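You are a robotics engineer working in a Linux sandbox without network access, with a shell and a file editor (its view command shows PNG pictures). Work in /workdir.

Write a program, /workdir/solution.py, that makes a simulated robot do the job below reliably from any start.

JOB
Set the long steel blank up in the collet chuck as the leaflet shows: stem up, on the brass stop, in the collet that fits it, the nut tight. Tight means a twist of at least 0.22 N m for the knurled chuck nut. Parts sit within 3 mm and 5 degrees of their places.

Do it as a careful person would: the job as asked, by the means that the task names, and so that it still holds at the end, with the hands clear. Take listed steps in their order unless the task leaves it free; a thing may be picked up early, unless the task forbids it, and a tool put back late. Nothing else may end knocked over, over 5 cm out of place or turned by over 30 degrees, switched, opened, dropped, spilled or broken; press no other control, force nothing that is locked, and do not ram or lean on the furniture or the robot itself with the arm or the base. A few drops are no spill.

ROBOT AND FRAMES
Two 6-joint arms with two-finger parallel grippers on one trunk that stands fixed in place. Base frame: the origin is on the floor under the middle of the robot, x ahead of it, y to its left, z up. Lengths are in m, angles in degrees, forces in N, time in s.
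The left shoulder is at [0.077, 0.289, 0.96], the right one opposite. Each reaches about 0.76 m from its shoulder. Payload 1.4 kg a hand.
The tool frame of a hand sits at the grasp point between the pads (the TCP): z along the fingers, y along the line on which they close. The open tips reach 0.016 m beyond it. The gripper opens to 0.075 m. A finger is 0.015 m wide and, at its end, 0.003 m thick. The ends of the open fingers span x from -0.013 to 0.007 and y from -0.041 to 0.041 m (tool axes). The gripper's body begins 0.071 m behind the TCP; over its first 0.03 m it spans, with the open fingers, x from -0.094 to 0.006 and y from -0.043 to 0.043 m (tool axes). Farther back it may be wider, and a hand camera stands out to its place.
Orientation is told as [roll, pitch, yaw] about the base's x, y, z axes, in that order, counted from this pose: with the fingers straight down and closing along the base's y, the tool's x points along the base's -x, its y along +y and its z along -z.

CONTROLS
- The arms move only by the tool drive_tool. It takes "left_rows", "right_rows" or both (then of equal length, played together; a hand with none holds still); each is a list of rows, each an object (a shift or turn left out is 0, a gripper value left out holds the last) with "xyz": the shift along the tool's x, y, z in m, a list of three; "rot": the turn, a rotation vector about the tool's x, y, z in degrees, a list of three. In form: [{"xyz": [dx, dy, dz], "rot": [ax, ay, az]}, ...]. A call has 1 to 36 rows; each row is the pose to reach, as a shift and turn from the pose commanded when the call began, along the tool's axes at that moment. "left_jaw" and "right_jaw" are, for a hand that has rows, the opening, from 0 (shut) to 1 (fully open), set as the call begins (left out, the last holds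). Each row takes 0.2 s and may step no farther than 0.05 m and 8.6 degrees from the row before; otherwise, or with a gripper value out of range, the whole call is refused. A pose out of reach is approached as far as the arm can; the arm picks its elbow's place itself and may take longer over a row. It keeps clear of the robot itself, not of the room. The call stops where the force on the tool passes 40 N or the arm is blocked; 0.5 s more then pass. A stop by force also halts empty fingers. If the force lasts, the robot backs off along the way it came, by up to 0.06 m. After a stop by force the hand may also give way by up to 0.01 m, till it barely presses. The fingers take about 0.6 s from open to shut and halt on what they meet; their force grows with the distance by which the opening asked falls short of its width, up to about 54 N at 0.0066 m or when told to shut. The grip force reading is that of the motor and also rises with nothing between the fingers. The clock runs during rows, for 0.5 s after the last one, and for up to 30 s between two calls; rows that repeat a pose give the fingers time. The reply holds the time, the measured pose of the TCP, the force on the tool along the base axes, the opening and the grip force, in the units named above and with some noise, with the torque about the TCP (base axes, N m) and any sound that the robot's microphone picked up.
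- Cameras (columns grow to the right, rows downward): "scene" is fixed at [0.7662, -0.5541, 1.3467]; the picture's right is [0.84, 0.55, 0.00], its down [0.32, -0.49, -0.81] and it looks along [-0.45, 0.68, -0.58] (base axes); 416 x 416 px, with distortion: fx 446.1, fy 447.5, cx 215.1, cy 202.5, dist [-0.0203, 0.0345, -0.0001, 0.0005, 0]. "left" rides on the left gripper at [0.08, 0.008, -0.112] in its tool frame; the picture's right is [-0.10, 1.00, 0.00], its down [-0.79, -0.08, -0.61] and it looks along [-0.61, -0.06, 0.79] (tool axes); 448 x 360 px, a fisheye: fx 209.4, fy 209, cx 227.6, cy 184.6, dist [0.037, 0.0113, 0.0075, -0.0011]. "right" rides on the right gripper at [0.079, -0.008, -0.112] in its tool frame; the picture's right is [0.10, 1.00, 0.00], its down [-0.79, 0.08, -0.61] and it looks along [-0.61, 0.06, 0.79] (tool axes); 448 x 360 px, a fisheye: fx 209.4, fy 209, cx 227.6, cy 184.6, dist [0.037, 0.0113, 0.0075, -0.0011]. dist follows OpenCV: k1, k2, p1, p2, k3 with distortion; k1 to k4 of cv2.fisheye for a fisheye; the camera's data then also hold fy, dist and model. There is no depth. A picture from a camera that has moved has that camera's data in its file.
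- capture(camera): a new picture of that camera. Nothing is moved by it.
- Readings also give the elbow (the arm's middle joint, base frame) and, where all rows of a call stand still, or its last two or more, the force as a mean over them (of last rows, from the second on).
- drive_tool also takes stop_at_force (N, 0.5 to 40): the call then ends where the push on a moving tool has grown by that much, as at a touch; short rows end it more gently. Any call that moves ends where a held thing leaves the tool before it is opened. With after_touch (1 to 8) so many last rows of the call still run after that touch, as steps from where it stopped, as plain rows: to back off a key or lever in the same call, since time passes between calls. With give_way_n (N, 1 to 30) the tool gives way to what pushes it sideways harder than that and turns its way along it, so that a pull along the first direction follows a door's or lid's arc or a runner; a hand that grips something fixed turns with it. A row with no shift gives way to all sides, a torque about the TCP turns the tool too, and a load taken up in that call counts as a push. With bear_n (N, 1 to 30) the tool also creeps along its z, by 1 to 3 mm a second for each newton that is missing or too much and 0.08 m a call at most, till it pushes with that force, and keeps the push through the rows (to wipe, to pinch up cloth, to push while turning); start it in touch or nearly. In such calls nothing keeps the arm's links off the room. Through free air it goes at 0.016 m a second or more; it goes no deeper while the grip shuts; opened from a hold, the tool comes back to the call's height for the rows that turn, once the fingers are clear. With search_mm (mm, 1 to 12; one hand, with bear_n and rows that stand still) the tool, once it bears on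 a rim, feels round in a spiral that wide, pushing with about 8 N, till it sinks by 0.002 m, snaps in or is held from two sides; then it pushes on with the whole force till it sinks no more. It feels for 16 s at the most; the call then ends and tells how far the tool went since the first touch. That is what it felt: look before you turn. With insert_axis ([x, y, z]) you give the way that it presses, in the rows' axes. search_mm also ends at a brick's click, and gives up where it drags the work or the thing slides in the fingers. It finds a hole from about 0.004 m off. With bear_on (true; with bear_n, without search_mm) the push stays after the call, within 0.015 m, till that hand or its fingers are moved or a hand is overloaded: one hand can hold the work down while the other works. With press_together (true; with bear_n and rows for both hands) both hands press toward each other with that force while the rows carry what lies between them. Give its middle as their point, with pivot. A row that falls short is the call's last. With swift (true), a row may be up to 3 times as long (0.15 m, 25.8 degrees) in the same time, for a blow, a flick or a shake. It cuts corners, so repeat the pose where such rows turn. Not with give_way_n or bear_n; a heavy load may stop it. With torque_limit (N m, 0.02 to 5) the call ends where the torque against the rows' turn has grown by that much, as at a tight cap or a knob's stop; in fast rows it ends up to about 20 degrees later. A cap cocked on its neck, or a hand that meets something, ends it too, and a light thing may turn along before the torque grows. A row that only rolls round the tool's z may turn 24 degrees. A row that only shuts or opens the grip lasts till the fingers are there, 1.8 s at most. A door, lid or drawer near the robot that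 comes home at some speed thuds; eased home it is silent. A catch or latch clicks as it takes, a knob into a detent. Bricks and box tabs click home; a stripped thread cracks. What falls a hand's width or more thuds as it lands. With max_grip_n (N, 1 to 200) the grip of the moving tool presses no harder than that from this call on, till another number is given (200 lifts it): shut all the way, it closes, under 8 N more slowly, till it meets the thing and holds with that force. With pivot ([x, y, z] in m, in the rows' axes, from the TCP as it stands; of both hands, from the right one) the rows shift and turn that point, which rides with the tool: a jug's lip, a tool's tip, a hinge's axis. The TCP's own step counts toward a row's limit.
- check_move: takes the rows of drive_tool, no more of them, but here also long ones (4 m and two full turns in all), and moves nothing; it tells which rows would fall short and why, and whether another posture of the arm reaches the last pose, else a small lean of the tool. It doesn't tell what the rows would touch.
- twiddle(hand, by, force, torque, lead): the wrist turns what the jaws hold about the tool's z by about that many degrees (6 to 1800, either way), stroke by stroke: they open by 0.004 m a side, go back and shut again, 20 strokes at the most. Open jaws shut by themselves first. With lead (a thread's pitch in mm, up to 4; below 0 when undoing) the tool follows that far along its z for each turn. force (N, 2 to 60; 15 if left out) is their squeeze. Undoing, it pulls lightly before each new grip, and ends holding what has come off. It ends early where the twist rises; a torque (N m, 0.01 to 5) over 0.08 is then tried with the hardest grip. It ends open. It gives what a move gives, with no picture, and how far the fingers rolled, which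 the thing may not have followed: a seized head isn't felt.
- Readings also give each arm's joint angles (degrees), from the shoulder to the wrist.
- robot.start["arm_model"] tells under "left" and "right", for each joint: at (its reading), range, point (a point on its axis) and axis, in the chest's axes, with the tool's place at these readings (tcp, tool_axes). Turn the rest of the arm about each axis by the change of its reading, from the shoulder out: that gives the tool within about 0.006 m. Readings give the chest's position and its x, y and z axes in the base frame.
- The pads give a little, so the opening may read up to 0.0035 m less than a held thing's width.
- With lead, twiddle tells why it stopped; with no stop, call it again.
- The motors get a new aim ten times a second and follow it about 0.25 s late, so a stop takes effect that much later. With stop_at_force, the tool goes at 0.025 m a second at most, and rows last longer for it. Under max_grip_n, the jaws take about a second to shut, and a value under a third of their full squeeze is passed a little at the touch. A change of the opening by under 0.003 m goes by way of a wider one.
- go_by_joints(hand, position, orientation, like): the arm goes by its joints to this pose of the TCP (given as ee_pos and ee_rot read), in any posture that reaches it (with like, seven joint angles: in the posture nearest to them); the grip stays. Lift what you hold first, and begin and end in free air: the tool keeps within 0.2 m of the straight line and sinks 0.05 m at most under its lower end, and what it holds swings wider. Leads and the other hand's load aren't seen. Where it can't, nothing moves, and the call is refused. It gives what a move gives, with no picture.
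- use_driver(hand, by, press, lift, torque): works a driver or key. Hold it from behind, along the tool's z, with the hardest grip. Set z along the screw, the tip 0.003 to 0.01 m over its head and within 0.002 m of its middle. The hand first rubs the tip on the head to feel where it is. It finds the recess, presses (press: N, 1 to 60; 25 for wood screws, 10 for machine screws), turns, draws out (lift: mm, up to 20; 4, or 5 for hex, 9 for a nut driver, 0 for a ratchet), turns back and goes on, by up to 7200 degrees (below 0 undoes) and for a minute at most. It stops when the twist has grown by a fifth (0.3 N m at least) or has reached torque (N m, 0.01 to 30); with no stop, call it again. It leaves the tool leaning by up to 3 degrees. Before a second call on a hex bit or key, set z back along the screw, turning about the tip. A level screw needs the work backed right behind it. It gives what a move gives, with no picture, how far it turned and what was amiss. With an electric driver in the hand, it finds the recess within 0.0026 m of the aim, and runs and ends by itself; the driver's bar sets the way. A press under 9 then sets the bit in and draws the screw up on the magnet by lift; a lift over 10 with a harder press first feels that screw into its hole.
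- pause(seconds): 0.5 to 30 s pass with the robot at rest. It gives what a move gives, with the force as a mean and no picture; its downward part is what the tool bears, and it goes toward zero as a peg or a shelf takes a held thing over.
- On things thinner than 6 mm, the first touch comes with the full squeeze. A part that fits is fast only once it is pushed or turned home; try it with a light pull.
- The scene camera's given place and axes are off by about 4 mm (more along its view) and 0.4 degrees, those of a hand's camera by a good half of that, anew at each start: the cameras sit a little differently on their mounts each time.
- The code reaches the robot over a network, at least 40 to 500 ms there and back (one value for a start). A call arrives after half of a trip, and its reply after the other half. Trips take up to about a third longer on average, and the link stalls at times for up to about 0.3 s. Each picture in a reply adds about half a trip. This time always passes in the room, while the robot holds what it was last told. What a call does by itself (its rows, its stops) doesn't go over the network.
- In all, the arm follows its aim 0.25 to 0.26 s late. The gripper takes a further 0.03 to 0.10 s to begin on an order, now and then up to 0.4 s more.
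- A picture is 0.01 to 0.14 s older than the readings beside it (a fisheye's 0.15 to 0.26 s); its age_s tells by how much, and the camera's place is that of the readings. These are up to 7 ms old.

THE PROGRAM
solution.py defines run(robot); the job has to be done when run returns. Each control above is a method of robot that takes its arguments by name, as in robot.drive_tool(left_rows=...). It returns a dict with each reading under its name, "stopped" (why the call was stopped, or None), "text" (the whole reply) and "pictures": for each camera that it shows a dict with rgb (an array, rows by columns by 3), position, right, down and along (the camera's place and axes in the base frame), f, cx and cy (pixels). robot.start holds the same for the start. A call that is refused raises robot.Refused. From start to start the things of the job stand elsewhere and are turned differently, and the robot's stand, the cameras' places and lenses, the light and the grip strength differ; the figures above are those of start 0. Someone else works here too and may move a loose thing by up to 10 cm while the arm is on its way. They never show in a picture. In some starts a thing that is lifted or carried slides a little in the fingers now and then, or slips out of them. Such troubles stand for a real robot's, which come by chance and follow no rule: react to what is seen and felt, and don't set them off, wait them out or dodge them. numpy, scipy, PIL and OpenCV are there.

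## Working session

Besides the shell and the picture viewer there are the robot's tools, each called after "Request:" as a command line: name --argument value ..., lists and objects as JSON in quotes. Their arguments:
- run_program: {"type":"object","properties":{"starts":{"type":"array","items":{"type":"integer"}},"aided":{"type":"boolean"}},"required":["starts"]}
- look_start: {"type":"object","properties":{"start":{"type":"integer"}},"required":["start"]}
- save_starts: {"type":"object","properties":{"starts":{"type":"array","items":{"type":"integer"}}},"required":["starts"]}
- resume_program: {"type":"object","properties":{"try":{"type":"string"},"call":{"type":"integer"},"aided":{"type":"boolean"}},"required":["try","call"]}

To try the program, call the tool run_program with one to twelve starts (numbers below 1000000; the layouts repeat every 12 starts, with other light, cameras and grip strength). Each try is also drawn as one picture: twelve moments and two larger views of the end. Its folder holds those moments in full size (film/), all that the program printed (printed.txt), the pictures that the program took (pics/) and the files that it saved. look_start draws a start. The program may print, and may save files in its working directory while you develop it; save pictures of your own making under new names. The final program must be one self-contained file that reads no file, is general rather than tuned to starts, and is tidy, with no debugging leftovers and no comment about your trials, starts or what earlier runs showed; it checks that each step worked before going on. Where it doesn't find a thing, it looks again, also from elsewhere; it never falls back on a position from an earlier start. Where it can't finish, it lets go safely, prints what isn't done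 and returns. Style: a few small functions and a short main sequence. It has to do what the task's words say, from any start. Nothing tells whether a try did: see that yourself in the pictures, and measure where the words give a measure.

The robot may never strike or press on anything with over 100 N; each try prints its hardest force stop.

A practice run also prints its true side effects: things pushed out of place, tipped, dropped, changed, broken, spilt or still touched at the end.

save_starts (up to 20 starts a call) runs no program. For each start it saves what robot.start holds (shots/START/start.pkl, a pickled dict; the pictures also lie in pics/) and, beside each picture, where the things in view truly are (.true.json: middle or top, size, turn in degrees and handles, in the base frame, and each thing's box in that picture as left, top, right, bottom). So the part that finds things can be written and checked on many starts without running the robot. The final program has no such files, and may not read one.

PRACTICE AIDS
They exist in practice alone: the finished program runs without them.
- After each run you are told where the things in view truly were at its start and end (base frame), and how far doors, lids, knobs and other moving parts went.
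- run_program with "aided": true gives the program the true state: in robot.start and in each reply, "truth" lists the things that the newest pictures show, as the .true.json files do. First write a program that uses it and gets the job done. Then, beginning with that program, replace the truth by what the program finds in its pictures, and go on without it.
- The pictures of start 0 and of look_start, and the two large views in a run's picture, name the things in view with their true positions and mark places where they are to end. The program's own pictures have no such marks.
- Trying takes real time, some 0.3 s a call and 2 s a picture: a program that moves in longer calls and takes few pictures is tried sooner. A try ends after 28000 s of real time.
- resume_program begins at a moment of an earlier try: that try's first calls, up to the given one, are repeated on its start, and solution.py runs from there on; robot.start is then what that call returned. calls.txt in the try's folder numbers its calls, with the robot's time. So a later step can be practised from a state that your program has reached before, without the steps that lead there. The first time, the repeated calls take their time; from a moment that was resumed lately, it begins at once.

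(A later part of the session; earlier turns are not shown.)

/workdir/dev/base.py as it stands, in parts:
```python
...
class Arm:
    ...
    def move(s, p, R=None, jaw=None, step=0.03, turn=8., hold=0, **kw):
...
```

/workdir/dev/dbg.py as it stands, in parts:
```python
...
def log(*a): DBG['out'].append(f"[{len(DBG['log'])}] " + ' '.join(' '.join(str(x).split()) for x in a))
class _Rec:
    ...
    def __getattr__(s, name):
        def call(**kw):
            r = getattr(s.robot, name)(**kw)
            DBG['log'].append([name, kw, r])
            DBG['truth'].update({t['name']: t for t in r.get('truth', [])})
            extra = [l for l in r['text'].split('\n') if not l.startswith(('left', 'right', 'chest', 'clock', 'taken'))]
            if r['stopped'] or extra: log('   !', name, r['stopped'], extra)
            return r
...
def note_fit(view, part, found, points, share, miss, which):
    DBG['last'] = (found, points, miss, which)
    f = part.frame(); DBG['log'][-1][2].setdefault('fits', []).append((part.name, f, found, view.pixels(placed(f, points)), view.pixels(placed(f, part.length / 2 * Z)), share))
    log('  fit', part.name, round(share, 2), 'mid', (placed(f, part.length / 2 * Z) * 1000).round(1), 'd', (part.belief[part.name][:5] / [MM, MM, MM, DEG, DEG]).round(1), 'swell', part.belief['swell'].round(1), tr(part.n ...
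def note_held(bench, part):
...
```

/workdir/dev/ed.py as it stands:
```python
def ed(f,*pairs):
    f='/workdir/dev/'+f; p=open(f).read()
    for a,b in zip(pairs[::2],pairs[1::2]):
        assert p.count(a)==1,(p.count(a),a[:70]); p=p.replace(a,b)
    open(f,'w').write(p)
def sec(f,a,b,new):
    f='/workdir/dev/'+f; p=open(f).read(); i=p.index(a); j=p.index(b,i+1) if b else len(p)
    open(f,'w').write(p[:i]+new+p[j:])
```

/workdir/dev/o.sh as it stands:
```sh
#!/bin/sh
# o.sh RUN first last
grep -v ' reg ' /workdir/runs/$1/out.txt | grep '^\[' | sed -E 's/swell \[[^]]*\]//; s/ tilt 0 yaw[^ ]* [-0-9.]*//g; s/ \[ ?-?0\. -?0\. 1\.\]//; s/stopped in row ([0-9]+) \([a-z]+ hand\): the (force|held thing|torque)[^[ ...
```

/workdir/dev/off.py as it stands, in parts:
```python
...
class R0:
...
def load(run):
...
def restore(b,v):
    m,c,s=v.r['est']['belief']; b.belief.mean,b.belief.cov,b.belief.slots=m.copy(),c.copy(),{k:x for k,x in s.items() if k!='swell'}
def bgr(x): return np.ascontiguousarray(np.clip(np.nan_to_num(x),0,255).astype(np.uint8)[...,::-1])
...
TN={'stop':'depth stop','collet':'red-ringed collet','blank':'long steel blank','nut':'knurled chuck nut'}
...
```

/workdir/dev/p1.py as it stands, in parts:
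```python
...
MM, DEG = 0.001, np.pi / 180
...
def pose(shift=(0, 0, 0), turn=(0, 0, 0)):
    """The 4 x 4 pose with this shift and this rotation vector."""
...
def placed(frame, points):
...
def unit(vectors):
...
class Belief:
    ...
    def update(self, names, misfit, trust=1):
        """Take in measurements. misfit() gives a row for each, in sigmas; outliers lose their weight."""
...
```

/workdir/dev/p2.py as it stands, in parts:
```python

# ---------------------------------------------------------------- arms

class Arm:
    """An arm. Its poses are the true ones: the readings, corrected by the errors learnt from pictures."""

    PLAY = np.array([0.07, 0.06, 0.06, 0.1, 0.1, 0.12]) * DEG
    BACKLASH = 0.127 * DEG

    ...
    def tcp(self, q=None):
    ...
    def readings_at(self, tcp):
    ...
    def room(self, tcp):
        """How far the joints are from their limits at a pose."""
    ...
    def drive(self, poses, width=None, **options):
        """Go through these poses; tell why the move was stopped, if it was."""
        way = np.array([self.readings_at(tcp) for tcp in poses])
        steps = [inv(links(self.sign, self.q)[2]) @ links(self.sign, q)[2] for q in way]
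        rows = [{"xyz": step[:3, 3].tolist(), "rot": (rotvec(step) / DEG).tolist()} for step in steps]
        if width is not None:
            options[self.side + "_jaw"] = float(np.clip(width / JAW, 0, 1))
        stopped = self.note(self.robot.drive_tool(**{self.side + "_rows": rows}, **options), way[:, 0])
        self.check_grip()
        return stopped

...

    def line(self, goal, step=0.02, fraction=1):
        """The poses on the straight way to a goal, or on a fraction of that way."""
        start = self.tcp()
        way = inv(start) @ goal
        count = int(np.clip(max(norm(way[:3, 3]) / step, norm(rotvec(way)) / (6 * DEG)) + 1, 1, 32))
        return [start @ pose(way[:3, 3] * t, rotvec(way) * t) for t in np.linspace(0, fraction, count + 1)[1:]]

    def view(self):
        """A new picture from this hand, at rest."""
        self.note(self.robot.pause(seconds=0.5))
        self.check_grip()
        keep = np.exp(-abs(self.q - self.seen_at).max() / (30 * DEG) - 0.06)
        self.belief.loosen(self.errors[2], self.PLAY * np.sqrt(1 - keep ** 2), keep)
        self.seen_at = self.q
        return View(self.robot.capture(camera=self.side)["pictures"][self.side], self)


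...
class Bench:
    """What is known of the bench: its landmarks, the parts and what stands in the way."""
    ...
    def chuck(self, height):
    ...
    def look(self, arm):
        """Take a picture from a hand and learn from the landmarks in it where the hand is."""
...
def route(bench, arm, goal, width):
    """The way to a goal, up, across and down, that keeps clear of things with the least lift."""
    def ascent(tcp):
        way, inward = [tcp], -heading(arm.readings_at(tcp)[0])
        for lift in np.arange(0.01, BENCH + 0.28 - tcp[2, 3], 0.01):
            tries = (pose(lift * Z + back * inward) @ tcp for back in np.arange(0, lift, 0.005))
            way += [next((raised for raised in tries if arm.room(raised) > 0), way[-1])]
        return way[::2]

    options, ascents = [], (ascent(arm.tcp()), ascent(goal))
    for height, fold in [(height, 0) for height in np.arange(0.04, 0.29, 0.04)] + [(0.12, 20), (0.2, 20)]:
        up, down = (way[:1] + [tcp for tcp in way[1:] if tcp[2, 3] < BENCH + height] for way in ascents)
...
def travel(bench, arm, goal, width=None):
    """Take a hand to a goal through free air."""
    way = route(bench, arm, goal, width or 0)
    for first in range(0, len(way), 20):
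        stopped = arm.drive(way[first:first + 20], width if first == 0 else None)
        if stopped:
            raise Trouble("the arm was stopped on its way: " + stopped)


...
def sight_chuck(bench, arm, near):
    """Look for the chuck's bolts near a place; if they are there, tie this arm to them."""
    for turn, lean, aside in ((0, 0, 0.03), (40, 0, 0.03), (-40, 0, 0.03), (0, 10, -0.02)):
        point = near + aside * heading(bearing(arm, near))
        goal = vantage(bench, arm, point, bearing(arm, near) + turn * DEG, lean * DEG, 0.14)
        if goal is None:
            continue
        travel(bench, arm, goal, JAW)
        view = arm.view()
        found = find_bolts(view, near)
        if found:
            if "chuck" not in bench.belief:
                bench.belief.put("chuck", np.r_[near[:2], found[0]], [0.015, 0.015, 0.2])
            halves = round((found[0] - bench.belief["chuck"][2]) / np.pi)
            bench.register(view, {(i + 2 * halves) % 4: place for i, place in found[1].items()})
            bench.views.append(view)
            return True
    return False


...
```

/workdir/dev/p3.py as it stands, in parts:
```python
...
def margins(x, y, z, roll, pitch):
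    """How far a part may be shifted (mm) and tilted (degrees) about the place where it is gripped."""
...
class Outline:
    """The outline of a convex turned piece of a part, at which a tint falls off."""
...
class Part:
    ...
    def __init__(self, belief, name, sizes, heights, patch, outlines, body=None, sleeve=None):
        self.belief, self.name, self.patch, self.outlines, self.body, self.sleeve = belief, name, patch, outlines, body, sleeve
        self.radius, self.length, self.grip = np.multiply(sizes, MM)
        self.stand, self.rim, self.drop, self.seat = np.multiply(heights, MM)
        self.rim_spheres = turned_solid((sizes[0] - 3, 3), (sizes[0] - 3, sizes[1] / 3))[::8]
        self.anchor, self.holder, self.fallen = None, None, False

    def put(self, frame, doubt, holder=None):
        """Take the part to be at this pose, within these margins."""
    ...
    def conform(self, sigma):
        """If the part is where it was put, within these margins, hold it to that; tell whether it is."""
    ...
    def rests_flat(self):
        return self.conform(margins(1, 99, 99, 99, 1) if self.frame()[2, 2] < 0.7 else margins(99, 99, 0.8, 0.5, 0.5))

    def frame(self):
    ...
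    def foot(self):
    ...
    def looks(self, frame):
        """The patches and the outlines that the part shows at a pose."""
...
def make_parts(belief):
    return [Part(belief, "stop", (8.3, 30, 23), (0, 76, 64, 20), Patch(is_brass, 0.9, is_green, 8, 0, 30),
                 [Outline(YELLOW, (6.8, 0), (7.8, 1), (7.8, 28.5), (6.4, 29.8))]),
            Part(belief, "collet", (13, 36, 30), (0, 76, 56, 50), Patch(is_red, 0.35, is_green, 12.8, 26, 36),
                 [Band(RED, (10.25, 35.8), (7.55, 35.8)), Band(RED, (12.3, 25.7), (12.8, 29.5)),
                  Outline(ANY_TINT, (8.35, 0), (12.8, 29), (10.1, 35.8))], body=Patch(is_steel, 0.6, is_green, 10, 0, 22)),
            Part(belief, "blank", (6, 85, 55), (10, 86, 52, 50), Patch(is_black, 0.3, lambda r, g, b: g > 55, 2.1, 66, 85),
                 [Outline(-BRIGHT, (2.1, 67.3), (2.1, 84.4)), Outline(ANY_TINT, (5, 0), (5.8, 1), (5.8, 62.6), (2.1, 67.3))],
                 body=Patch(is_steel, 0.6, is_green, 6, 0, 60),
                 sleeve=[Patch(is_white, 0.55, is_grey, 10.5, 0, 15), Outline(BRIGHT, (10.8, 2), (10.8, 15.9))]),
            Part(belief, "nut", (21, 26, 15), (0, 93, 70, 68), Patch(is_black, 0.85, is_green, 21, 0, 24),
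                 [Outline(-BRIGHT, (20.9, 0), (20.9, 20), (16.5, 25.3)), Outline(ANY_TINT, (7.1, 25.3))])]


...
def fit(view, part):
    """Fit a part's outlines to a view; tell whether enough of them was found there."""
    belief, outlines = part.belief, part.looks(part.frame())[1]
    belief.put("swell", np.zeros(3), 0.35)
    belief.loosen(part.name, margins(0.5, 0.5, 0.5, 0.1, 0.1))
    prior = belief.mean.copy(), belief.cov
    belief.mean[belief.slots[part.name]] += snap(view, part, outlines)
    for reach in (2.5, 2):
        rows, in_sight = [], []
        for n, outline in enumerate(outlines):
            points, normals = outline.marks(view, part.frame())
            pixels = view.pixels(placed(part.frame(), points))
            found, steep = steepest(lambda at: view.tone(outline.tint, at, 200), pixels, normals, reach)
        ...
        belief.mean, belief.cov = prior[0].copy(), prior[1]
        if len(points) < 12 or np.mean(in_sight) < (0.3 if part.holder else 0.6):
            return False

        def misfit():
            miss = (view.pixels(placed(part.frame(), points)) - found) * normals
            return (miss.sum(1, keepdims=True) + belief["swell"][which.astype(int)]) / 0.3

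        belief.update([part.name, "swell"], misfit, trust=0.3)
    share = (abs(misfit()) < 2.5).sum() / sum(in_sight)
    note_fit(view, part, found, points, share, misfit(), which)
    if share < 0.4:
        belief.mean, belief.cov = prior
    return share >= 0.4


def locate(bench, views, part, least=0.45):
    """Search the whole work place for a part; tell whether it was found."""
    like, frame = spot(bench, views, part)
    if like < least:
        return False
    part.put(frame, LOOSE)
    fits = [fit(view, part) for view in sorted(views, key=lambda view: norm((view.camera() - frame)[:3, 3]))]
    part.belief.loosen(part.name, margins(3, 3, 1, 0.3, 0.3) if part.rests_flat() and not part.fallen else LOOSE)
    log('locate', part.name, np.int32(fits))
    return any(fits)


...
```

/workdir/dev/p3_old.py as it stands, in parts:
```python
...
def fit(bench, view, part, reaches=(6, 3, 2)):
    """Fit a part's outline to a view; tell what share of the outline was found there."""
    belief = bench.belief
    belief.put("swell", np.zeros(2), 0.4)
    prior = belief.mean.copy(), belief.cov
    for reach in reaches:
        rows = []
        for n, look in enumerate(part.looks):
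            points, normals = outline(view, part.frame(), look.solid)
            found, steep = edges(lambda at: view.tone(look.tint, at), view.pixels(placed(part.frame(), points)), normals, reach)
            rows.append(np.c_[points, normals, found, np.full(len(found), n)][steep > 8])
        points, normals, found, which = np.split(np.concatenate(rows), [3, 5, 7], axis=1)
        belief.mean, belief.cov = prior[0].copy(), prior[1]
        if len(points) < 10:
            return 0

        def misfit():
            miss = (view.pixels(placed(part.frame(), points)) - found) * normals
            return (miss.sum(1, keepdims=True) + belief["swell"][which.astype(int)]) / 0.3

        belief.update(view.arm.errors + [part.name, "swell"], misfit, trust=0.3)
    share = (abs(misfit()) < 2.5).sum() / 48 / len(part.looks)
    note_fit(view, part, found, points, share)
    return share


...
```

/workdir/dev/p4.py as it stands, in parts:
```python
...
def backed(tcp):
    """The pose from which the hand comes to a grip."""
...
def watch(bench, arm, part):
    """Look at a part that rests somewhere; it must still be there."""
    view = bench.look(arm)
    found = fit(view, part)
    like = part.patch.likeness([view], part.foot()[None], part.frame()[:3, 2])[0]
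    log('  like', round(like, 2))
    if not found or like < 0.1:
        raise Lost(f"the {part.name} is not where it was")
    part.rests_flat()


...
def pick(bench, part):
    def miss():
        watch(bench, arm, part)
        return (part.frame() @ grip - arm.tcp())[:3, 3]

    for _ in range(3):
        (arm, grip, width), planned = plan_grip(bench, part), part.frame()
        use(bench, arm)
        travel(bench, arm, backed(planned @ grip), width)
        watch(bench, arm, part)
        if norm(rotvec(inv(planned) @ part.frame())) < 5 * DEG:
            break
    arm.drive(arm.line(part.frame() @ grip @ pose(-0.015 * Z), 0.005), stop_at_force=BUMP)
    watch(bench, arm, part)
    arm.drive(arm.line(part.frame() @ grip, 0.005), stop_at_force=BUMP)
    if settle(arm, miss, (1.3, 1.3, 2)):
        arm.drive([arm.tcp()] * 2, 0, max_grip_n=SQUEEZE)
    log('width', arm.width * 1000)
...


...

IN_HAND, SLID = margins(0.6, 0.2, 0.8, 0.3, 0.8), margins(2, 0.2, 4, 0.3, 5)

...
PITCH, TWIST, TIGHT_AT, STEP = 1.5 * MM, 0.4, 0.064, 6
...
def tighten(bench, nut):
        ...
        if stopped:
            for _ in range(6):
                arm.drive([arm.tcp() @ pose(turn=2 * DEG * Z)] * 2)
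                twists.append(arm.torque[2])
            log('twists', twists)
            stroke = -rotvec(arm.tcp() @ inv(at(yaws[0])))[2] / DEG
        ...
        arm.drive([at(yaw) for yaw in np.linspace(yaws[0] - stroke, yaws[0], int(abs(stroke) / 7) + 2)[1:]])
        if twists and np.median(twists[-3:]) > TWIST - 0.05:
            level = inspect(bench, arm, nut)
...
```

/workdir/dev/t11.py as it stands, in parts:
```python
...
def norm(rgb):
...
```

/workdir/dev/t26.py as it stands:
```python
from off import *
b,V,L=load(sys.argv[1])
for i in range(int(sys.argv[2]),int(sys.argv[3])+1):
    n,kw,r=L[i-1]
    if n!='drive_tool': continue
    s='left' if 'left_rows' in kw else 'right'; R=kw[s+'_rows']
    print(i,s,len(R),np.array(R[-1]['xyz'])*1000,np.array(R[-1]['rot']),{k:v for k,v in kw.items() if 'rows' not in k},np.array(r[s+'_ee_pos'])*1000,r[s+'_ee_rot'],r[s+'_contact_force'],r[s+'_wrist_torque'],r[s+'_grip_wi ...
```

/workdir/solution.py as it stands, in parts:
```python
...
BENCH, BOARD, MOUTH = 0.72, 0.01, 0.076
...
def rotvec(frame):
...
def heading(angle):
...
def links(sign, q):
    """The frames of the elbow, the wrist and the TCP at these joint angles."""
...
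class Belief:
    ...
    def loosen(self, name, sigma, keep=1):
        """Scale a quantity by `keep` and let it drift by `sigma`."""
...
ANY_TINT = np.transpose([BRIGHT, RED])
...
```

```bash
cd /workdir; sh dev/o.sh 019_start3 25 77 | cut -c1-130; cd dev;  OMP_NUM_THREADS=1 python t26.py 019_start3 66 81 | cut -c1-250; OMP_NUM_THREADS=1 python fits.py 019_start3 55 92 45 6 1
```

```text
[30] spot stop 0.74 [697.5 -34.5 720. ] stop:[690. -39. 735.]
[30] fit stop 1.0 mid [697.5 -36.2 734.9] d [-0.2 -1.6 -0.1 -1.2 -1.4]  stop:[690. -39. 735.]
[30] fit stop 0.67 mid [696.3 -34.7 735.6] d [-1.6 -0.1 0.6 -1. -2.1]  stop:[690. -39. 735.]
[30] conform stop 0.2 [-1.6 -0.1 0.6 -1. -2.1]
[30] locate stop [0 1 0 0 1 0 0 0]
[30] spot collet 0.9 [409.5 147.5 720. ] collet:[408. 145. 738.]
[30] fit collet 0.92 mid [408.2 145.7 738.6] d [-1.5 -2. 0.6 0.6 -0.9]  collet:[408. 145. 738.]
[30] fit collet 0.92 mid [408.6 145.8 737.9] d [-1. -1.7 -0.1 -0.2 -0.5]  collet:[408. 145. 738.]
[30] fit collet 0.85 mid [409.7 147.6 736.8] d [-0. 0.1 -1.2 -0.1 -0.7]  collet:[408. 145. 738.]
[30] fit collet 0.92 mid [409.3 146.5 734.9] d [-0.4 -0.9 -3.1 -0.3 -0.7]  collet:[408. 145. 738.]
[30] fit collet 0.91 mid [409.6 146.7 735.2] d [-0.1 -0.8 -2.8 -0.5 -0.6]  collet:[408. 145. 738.]
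[30] conform collet 4.3 [-0.1 -0.8 -2.8 -0.5 -0.6]
[30] locate collet [1 0 0 0 1 1 1 1]
[30] spot blank 0.7 [599. -17. 730.] blank:[593. -19. 772.]
[30] fit blank 0.66 mid [598.3 -15.7 771.8] d [-0.6 1.3 -0.7 -0. 0.4]  blank:[593. -19. 772.]
[30] fit blank 0.64 mid [599.6 -17.5 770. ] d [ 0.8 -0.5 -2.5 0. 0.9]  blank:[593. -19. 772.]
[30] fit blank 0.47 mid [598.9 -16.7 770.3] d [ 0. 0.2 -2.2 0.1 0.9]  blank:[593. -19. 772.]
[30] fit blank 0.66 mid [596.8 -14.6 771.6] d [-2.2 2.5 -0.9 -0.3 0.3]  blank:[593. -19. 772.]
[30] fit blank 0.62 mid [596.1 -15.8 771.5] d [-2.8 1.3 -1. -0.3 0.3]  blank:[593. -19. 772.]
[30] conform blank 0.4 [-2.8 1.3 -1. -0.3 0.3]
[30] locate blank [1 1 1 1 0 0 1 0]
[30] spot nut 0.92 [501.9 88.3 720. ] nut:[503. 86. 733.]
[30] fit nut 0.87 mid [504.7 88.3 735. ] d [ 2.7 0.1 2. -1. -1. ]  nut:[503. 86. 733.]
[30] fit nut 0.92 mid [505.1 87.5 732.2] d [ 3.2 -0.8 -0.8 -1.2 -0.9]  nut:[503. 86. 733.]
[30] fit nut 0.92 mid [504.9 87.9 732.7] d [ 2.9 -0.4 -0.3 -1.3 -1.1]  nut:[503. 86. 733.]
[30] fit nut 1.0 mid [504.3 88.8 733.4] d [ 2.4 0.6 0.4 -1.2 -1.2]  nut:[503. 86. 733.]
[30] fit nut 0.95 mid [505. 90. 732.7] d [ 3.1 1.7 -0.3 -1.2 -1. ]  nut:[503. 86. 733.]
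[30] fit nut 1.0 mid [504.1 88.5 734.3] d [ 2.2 0.2 1.3 -1.1 -1.2]  nut:[503. 86. 733.]
[30] fit nut 0.92 mid [504.1 87.9 733.7] d [ 2.1 -0.3 0.7 -1. -1.2]  nut:[503. 86. 733.]
[30] conform nut 1.1 [ 2.1 -0.3 0.7 -1. -1.2]
[30] locate nut [1 1 1 1 1 1 1 0]
[30] plan stop right 50 [5.72 1.38] [23.09 82.15 34.16 12.72 -2.42 -1.97]
[62] fit stop 0.95 mid [689. -31.8 731.3] d [-8.5 2.7 -3.7 0. -0. ]  stop:[690. -39. 735.]
[62] like 0.83
[62] conform stop 7.4 [-8.5 2.7 -3.7 0. -0. ]
[65] fit stop 0.78 mid [685.9 -36.1 732.7] d [-11.6 -1.6 -2.3 -0. -0. ]  stop:[690. -39. 735.]
[65] like 0.66
[65] conform stop 3.8 [-11.6 -1.6 -2.3 -0. -0. ]
[68] fit stop 0.8 mid [684.8 -36.2 732.6] d [-12.8 -1.7 -2.4 -0. -0. ]  stop:[690. -39. 735.]
[68] like 0.66
[68] conform stop 4.4 [-12.8 -1.7 -2.4 -0. -0. ]
[68] miss [-0.67 -1.62 -0.25]
[71] fit stop 0.78 mid [684.1 -36.3 732.8] d [-13.5 -1.9 -2.2 -0. -0. ]  stop:[690. -39. 735.]
[71] like 0.6
[71] conform stop 3.9 [-13.5 -1.9 -2.2 -0. -0. ]
[71] miss [-0.15 -1.34 1.54]
[72] width 14.5
[77] fit stop 0.76 mid [399.1 8.7 830. ] d [ 1.3 -0.7 -0.7 -0.1 -2.6]  stop:[402. 15. 828.] tilt 2 yaw 129.0
[77] conform stop 2.0 [ 1.3 -0.7 -0.7 -0.1 -2.6]
[77] held stop err [-7.6 -7.1 2.4] tilt 0.8 2 foot [-0.3 -0.9 95.4]
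66 right 4 [ 0.37  0.18 16.57] [-0.02 -0.01 -0.29] {'stop_at_force': 22} [679.5 -45.4 745.4] [2.0, -48.3, 18.2] [-5.0, -1.8, 0.5] [0.01, -0.03, -0.01] 0.035 None
69 right 1 [ 0.97 -1.27 -0.71] [-0.  0.  0.] {'stop_at_force': 22} [679.2 -47.2 744. ] [2.0, -48.2, 18.2] [0.9, 1.3, 0.6] [0.0, -0.03, 0.05] 0.035 None
72 right 2 [ 0. -0.  0.] [ 0. -0. -0.] {'max_grip_n': 40, 'right_jaw': 0.0} [678.5 -48.  744. ] [2.1, -48.1, 18.0] [-4.0, -1.1, 0.5] [0.03, -0.02, 0.0] 0.0145 None
73 right 5 [-18.46   0.6  -16.88] [ 0. -0.  0.] {} [677.2 -48.9 764.3] [2.0, -47.7, 18.1] [2.4, 0.5, -3.0] [-0.02, 0.0, 0.01] 0.0145 None
74 right 20 [  -6.65  105.58 -150.92] [-8.29  0.26 -7.43] {} [542.   12.  873.9] [2.1, -47.6, 29.1] [6.2, 3.6, -2.6] [0.01, 0.0, 0.02] 0.0145 None
75 right 13 [118.18  63.76 -72.95] [-6.86  0.13 -6.15] {} [393.6   0.5 836.6] [1.7, -48.0, 38.9] [1.2, -0.1, 1.8] [-0.01, 0.09, -0.01] 0.0145 None
78 right 4 [ 9.19 -0.11  9.71] [-0.04  0.39  0.89] {'stop_at_force': 9} [395.2   0.3 823.2] [2.3, -47.6, 37.9] [0.0, 0.9, 0.3] [-0.06, 0.02, 0.01] 0.0145 None
81 right 7 [13.97 -0.63 13.08] [-0.   -0.01  0.  ] {'stop_at_force': 9} [404.5   8.5 815.9] [2.8, -51.1, 37.5] [-0.6, 0.2, 5.6] [0.02, 0.0, 0.0] 0.0144 None
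```

View /workdir/v/m.png

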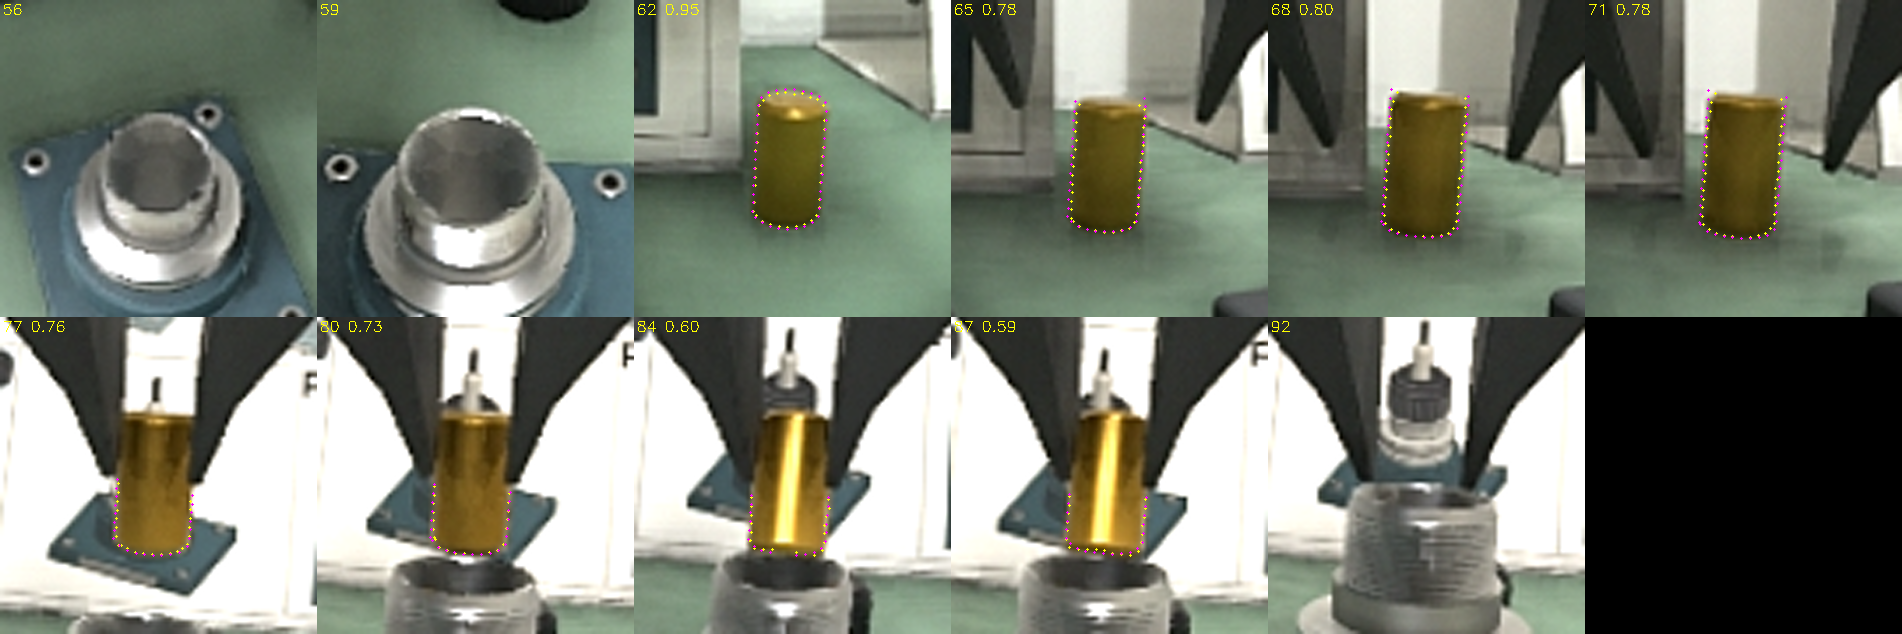

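```bash
cd /workdir/dev; cat > t27.py <<'E'
# error of the hand at picks (relative to that at the chuck), and held errors
from off import *
for run in [os.path.basename(p) for a in sys.argv[1:] for p in sorted(glob.glob('/workdir/runs/'+a))]:
    start,L=pickle.load(open(f'/workdir/runs/{run}/log.pkl','rb')); b=Bench(R0(start)); P={p.name:p for p in b.loose}; last=None; T={}; w={}
    for i,(n,kw,r) in enumerate(L):
        T.update({t['name']:t for t in r.get('truth',[])})
        if 'left_grip_width' in r: w={s:r[s+'_grip_width'] for s in ('left','right')}
        if n!='capture' or 'est' not in r or not r.get('fits'): continue
        name,f=r['fits'][-1][:2]; p=P[name]; c=T['collet board']; ch=placed(pose(c['centre'], c['yaw'] * DEG * Z), [0.160, -0.054, 0])
        ce=np.r_[r['est']['chuck'][:2]-ch[:2],0]; t=np.array(T[TN[name]]['centre']); H=r['est']['hand']
        if abs(w[kw['camera']]-2*p.radius)>.004: last=(name,t+ce,H,placed(f,p.length/2*Z),ch,r,kw['camera'])
        elif last and last[0]==name:
            inh=placed(inv(H),t+ce); e=placed(last[2],inh)-last[1]   # believed minus true place of the hand at the pick
            he=last[2][:3,:3]@(placed(inv(last[2]),last[3])-inh); fw=unit(-last[2][:3,0]*[1,1,0]); F=np.array([fw,np.cross(Z,fw),Z])
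            print(f"{run:12s} {name:6s} {last[6][0]} d {norm((last[1]-last[4])[:2])*1000:4.0f} lean {np.degrees(np.arccos(-H[2,2])):3.0f} hand err",(F@e*1000).round(1),'in-hand err',(F@he*1000).round(1),'tilt',T[TN[name]]['tilt']); last=None
E
OMP_NUM_THREADS=1 python t27.py '016*' '017*' '019*' | sort -k5 -n
```

```text
016_start11  stop   l d   66 lean   5 hand err [-2.6 -1.8  0.3] in-hand err [ 1.9  1.4 -0.3] tilt 1
016_start4   nut    l d   67 lean  25 hand err [ 1.3 -0.1  0.7] in-hand err [ 5.6  0.2 -5.7] tilt 16
019_start4   nut    l d   72 lean  10 hand err [1.4 0.1 1.7] in-hand err [ 0.5  0.7 -1.4] tilt 1
016_start8   stop   l d   81 lean   0 hand err [ 0.1  0.2 -0.4] in-hand err [-1.3 -0.8  0.4] tilt 0
016_start7   stop   l d   84 lean   0 hand err [ 0.1 -0.2  0.6] in-hand err [-1.5 -0.1 -0.6] tilt 0
016_start5   stop   l d   87 lean  14 hand err [ 1.6 -2.2  3.6] in-hand err [-1.8  1.  -3.6] tilt 1
019_start4   stop   l d   94 lean  20 hand err [ 0.5 -1.3  0.7] in-hand err [-0.6  1.2 -1. ] tilt 1
016_start4   stop   l d   95 lean  20 hand err [ 1.2 -0.2  0.1] in-hand err [-1.  -0.4 -0.1] tilt 0
017_start4   stop   l d   95 lean  20 hand err [-0.1 -0.1 -1.6] in-hand err [-0.2  0.   1.3] tilt 0
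016_start2   stop   l d  102 lean  10 hand err [-0.1 -1.   0.2] in-hand err [ 0.   0.3 -0.2] tilt 0
016_start4   collet l d  104 lean  14 hand err [-0.8  0.3  0.3] in-hand err [ 0.5 -1.3 -0.3] tilt 1
019_start4   collet l d  104 lean  15 hand err [ 0.3 -1.6  1.2] in-hand err [-0.3  0.8 -1.7] tilt 0
016_start11  collet l d  108 lean  10 hand err [-2.  -0.7 -0.3] in-hand err [-0.2  1.4  0.3] tilt 0
016_start9   stop   l d  112 lean   5 hand err [ 2.7  0.2 -0.5] in-hand err [-0.7 -1.6  0.5] tilt 1
017_start9   stop   l d  112 lean   5 hand err [ 1.5 -0.9 -1.5] in-hand err [-0.3 -1.   1.1] tilt 1
019_start9   stop   l d  114 lean   5 hand err [ 3.5 -0.1  2.8] in-hand err [-2.5 -2.7 -3.2] tilt 0
016_start11  nut    r d  115 lean  34 hand err [2.9 3.  1.8] in-hand err [-4.3 -1.1 -1.9] tilt 1
019_start9   collet l d  123 lean   0 hand err [ 0.1 -0.9 -0.5] in-hand err [-0.6 -0.8  0.4] tilt 1
019_start0   collet l d  124 lean   5 hand err [ 3.5 -1.  -0.1] in-hand err [-1.2 -0.6  0.1] tilt 0
019_start3   collet l d  138 lean   0 hand err [-1.5 -1.   0.1] in-hand err [-0.9 -0.7  0.1] tilt 1
016_start1   stop   l d  164 lean   5 hand err [-0.1 -1.5  0.8] in-hand err [-1.   0.1 -0.8] tilt 0
016_start10  stop   l d  164 lean   0 hand err [ 1.5 -2.6 -0.5] in-hand err [-2.   0.6  0.5] tilt 0
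016_start8   blank  l d  172 lean  30 hand err [-1.1 -2.   1.7] in-hand err [10.8  1.6 -1.2] tilt 1
016_start6   stop   l d  182 lean   0 hand err [ 0.2 -0.2  2.6] in-hand err [-1.1  0.  -2.6] tilt 1
019_start0   blank  l d  194 lean  35 hand err [ 1.2 -4.3  1.5] in-hand err [-2.1  0.7 -1.7] tilt 0
019_start9   blank  l d  202 lean  30 hand err [ 0.5 -1.5  0.5] in-hand err [-3.6  1.3 -0.7] tilt 0
019_start3   blank  l d  203 lean  35 hand err [-1.5  1.9 -0.8] in-hand err [-2.1 -0.4  0.8] tilt 0
019_start4   blank  l d  212 lean  45 hand err [ 1.2 -0.3  2.4] in-hand err [-4.1  1.2 -3.3] tilt 0
016_start4   blank  l d  216 lean  50 hand err [-1.2  1.9  1.3] in-hand err [ 3.6 -1.1 -0.7] tilt 1
016_start11  blank  r d  225 lean  35 hand err [ 1.2  2.2 -1.7] in-hand err [-4.7 -0.1  2.2] tilt 0
019_start0   stop   r d  227 lean  30 hand err [-0.9 -5.8 -0. ] in-hand err [-0.8 -0.2 -0.8] tilt 1
017_start0   stop   r d  228 lean   0 hand err [-1.   4.9 -2.3] in-hand err [-1.2 -0.7  1.7] tilt 0
016_start8   collet l d  236 lean  35 hand err [ 1.1 -1.3  2. ] in-hand err [-1.6  0.7 -4. ] tilt 1
019_start3   stop   r d  302 lean  50 hand err [ 2.5  6.5 -4.7] in-hand err [-10.4  -1.1   2.4] tilt 2
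017_start3   stop   r d  303 lean  55 hand err [ 5.9  4.8 -4.9] in-hand err [ 0.2 -0.  -1.2] tilt 5
```

```bash
cd /workdir/dev; cat > e1.py <<'E'
from ed import *
ed('p2.py','''        way = np.array([self.readings_at(tcp) for tcp in poses])
        steps = [inv(links(self.sign, self.q)[2]) @ links(self.sign, q)[2] for q in way]
''','''        way = np.array([self.q])
        for q in map(self.readings_at, poses):
            count = row_count(inv(links(self.sign, way[-1])[2]) @ links(self.sign, q)[2], 0.04, 8 * DEG)
            way = np.r_[way, np.linspace(way[-1], q, count + 1)[1:]]
        steps = [inv(links(self.sign, self.q)[2]) @ links(self.sign, q)[2] for q in way[1:]]
''','''        count = int(np.clip(max(norm(way[:3, 3]) / step, norm(rotvec(way)) / (6 * DEG)) + 1, 1, 32))
        return [start @ pose(way[:3, 3] * t, rotvec(way) * t) for t in np.linspace(0, fraction, count + 1)[1:]]
''','''        count = min(row_count(way, step, 6 * DEG), 30)
        return [start @ pose(way[:3, 3] * t, rotvec(way) * t) for t in np.linspace(0, 1, count + 1)[1:]]
''','''step=0.02, fraction=1):
        """The poses on the straight way to a goal, or on a fraction of that way."""''','''step):
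        """The poses on the straight way to a goal."""''',
'''# ---------------------------------------------------------------- arms

''','''# ---------------------------------------------------------------- arms

def row_count(move, shift, turn):
    return int(max(norm(move[:3, 3]) / shift, norm(rotvec(move)) / turn)) + 1


''',
'''    def ascent(tcp):
        way, inward = [tcp], -heading(arm.readings_at(tcp)[0])
        for lift in np.arange(0.01, BENCH + 0.28 - tcp[2, 3], 0.01):
            tries = (pose(lift * Z + back * inward) @ tcp for back in np.arange(0, lift, 0.005))
            way += [next((raised for raised in tries if arm.room(raised) > 0), way[-1])]
        return way[::2]

    options, ascents = [], (ascent(arm.tcp()), ascent(goal))
''','''    options, ascents = [], (arm.ascent(arm.tcp()), arm.ascent(goal))
''','''    def view(self):
''','''    def ascent(self, tcp):
        """The poses above a pose, 2 cm apart, drawn in toward the shoulder where the reach asks for it."""
        way, inward = [tcp], -heading(self.readings_at(tcp)[0])
        for lift in np.arange(0.01, BENCH + 0.28 - tcp[2, 3], 0.01):
            tries = (pose(lift * Z + back * inward) @ tcp for back in np.arange(0, lift, 0.005))
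            way += [next((raised for raised in tries if self.room(raised) > 0), way[-1])]
        return way[::2]

    def view(self):
''','range(0, len(way), 20):\n        stopped = arm.drive(way[first:first + 20]','range(0, len(way), 17):\n        stopped = arm.drive(way[first:first + 17]')
ed('p3.py','''        return self.conform(margins(1, 99, 99, 99, 1) if self.frame()[2, 2] < 0.7 else margins(99, 99, 0.8, 0.5, 0.5))
''','''        """Hold the part to the level on which it was found; heights are less sure far from the chuck."""
        level = 1 + (norm(self.foot()[:2] - self.belief["chuck"][:2]) / 0.11) ** 2
        return self.conform(margins(level, 99, 99, 99, 1) if self.frame()[2, 2] < 0.7 else margins(99, 99, level, 0.5, 0.5))
''','''        self.anchor, self.holder, self.fallen = None, None, False
''','''        self.anchor, self.holder, self.fallen = None, None, False
        belief.put(name + " swell", np.zeros(3), 0.5)
''','''"blank", (6, 85, 55), (10, 86, 52, 50)''','''"blank", (6, 85, 49), (10, 86, 54, 50)''',
'(2.1, 67.3), (2.1, 84.4)), Outline(ANY_TINT, (5, 0), (5.8, 1), (5.8, 62.6), (2.1, 67.3))','(2.1, 66.5), (2.1, 83.6)), Outline(ANY_TINT, (5, 0), (5.8, 1), (5.8, 61.8), (2.1, 66.5))',
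'(10.8, 2), (10.8, 15.9)','(10.8, 1.2), (10.8, 15.1)','(0, 76, 64, 20)','(0, 76, 66, 20)',
'''    """Fit a part's outlines to a view; tell whether enough of them was found there."""
    belief, outlines = part.belief, part.looks(part.frame())[1]
    belief.put("swell", np.zeros(3), 0.35)
''','''    """Fit a part's outlines to a view; tell the share of them that was found there, or 0 if it is too small."""
    belief, outlines, swell = part.belief, part.looks(part.frame())[1], part.name + " swell"
    belief.loosen(swell, 0.22, keep=0.9)
''','belief["swell"][','belief[swell][','[part.name, "swell"]','[part.name, swell]','''0.6):
            return False''','''0.6):
            return 0''','return share >= 0.4','return share * (share >= 0.4)',
'margins(3, 3, 1, 0.3, 0.3) if','margins(3, 3, 2, 0.3, 0.3) if','np.int32(fits)','np.array(fits)')
ed('p4.py','''        travel(bench, arm, backed(planned @ grip), width)
        watch(bench, arm, part)
''','''        for goal in arm.ascent(backed(planned @ grip))[3::-3]:
            travel(bench, arm, goal, width)
            watch(bench, arm, part)
''','''    view = bench.look(arm)
    bench.belief.put(part.name, np.zeros(6), SLID)
    fit(view, part)
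    if not part.conform(IN_HAND):
        log('SLID')
        part.put(part.frame(), IN_HAND, arm)
''','''    view = bench.look(arm)
    bench.belief.put(part.name, np.zeros(6), SLID)
    share, slid = fit(view, part), part.frame()
    bench.belief.put(part.name, np.zeros(6), IN_HAND)
    if share > fit(view, part) + 0.07:
        log('SLID')
        part.put(slid, IN_HAND, arm)
''','margins(2, 0.2, 4, 0.3, 5)','margins(1.5, 0.2, 4, 0.3, 3)',
'''            for _ in range(6):
                arm.drive([arm.tcp() @ pose(turn=2 * DEG * Z)] * 2)
                twists.append(arm.torque[2])
''','''            while len(twists) < 8 and sum(twist > TWIST for twist in twists) < 2:
                arm.drive([arm.tcp() @ pose(turn=2 * DEG * Z)] * 2)
                twists.append(arm.torque[2])
''','if twists and np.median(twists[-3:]) > TWIST - 0.05:','if sum(twist > TWIST for twist in twists) >= 2:')
ed('dbg.py',"part.belief['swell']","part.belief[part.name + ' swell']","if not l.startswith(('left', 'right', 'chest', 'clock', 'taken'))","if not l.startswith(('left', 'right', 'chest', 'clock', 'taken', 'stops so far'))")
ed('off.py',"if k!='swell'}","if k!='swell'}; [b.belief.put(n+' swell',np.zeros(3),.5) for n in TN if n+' swell' not in b.belief]")
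E
python e1.py && sh b.sh && python -c "import ast;ast.parse(open('../solution.py').read())"; grep -n "3::-3" p4.py
```

```text
106:        for goal in arm.ascent(backed(planned @ grip))[3::-3]:
```

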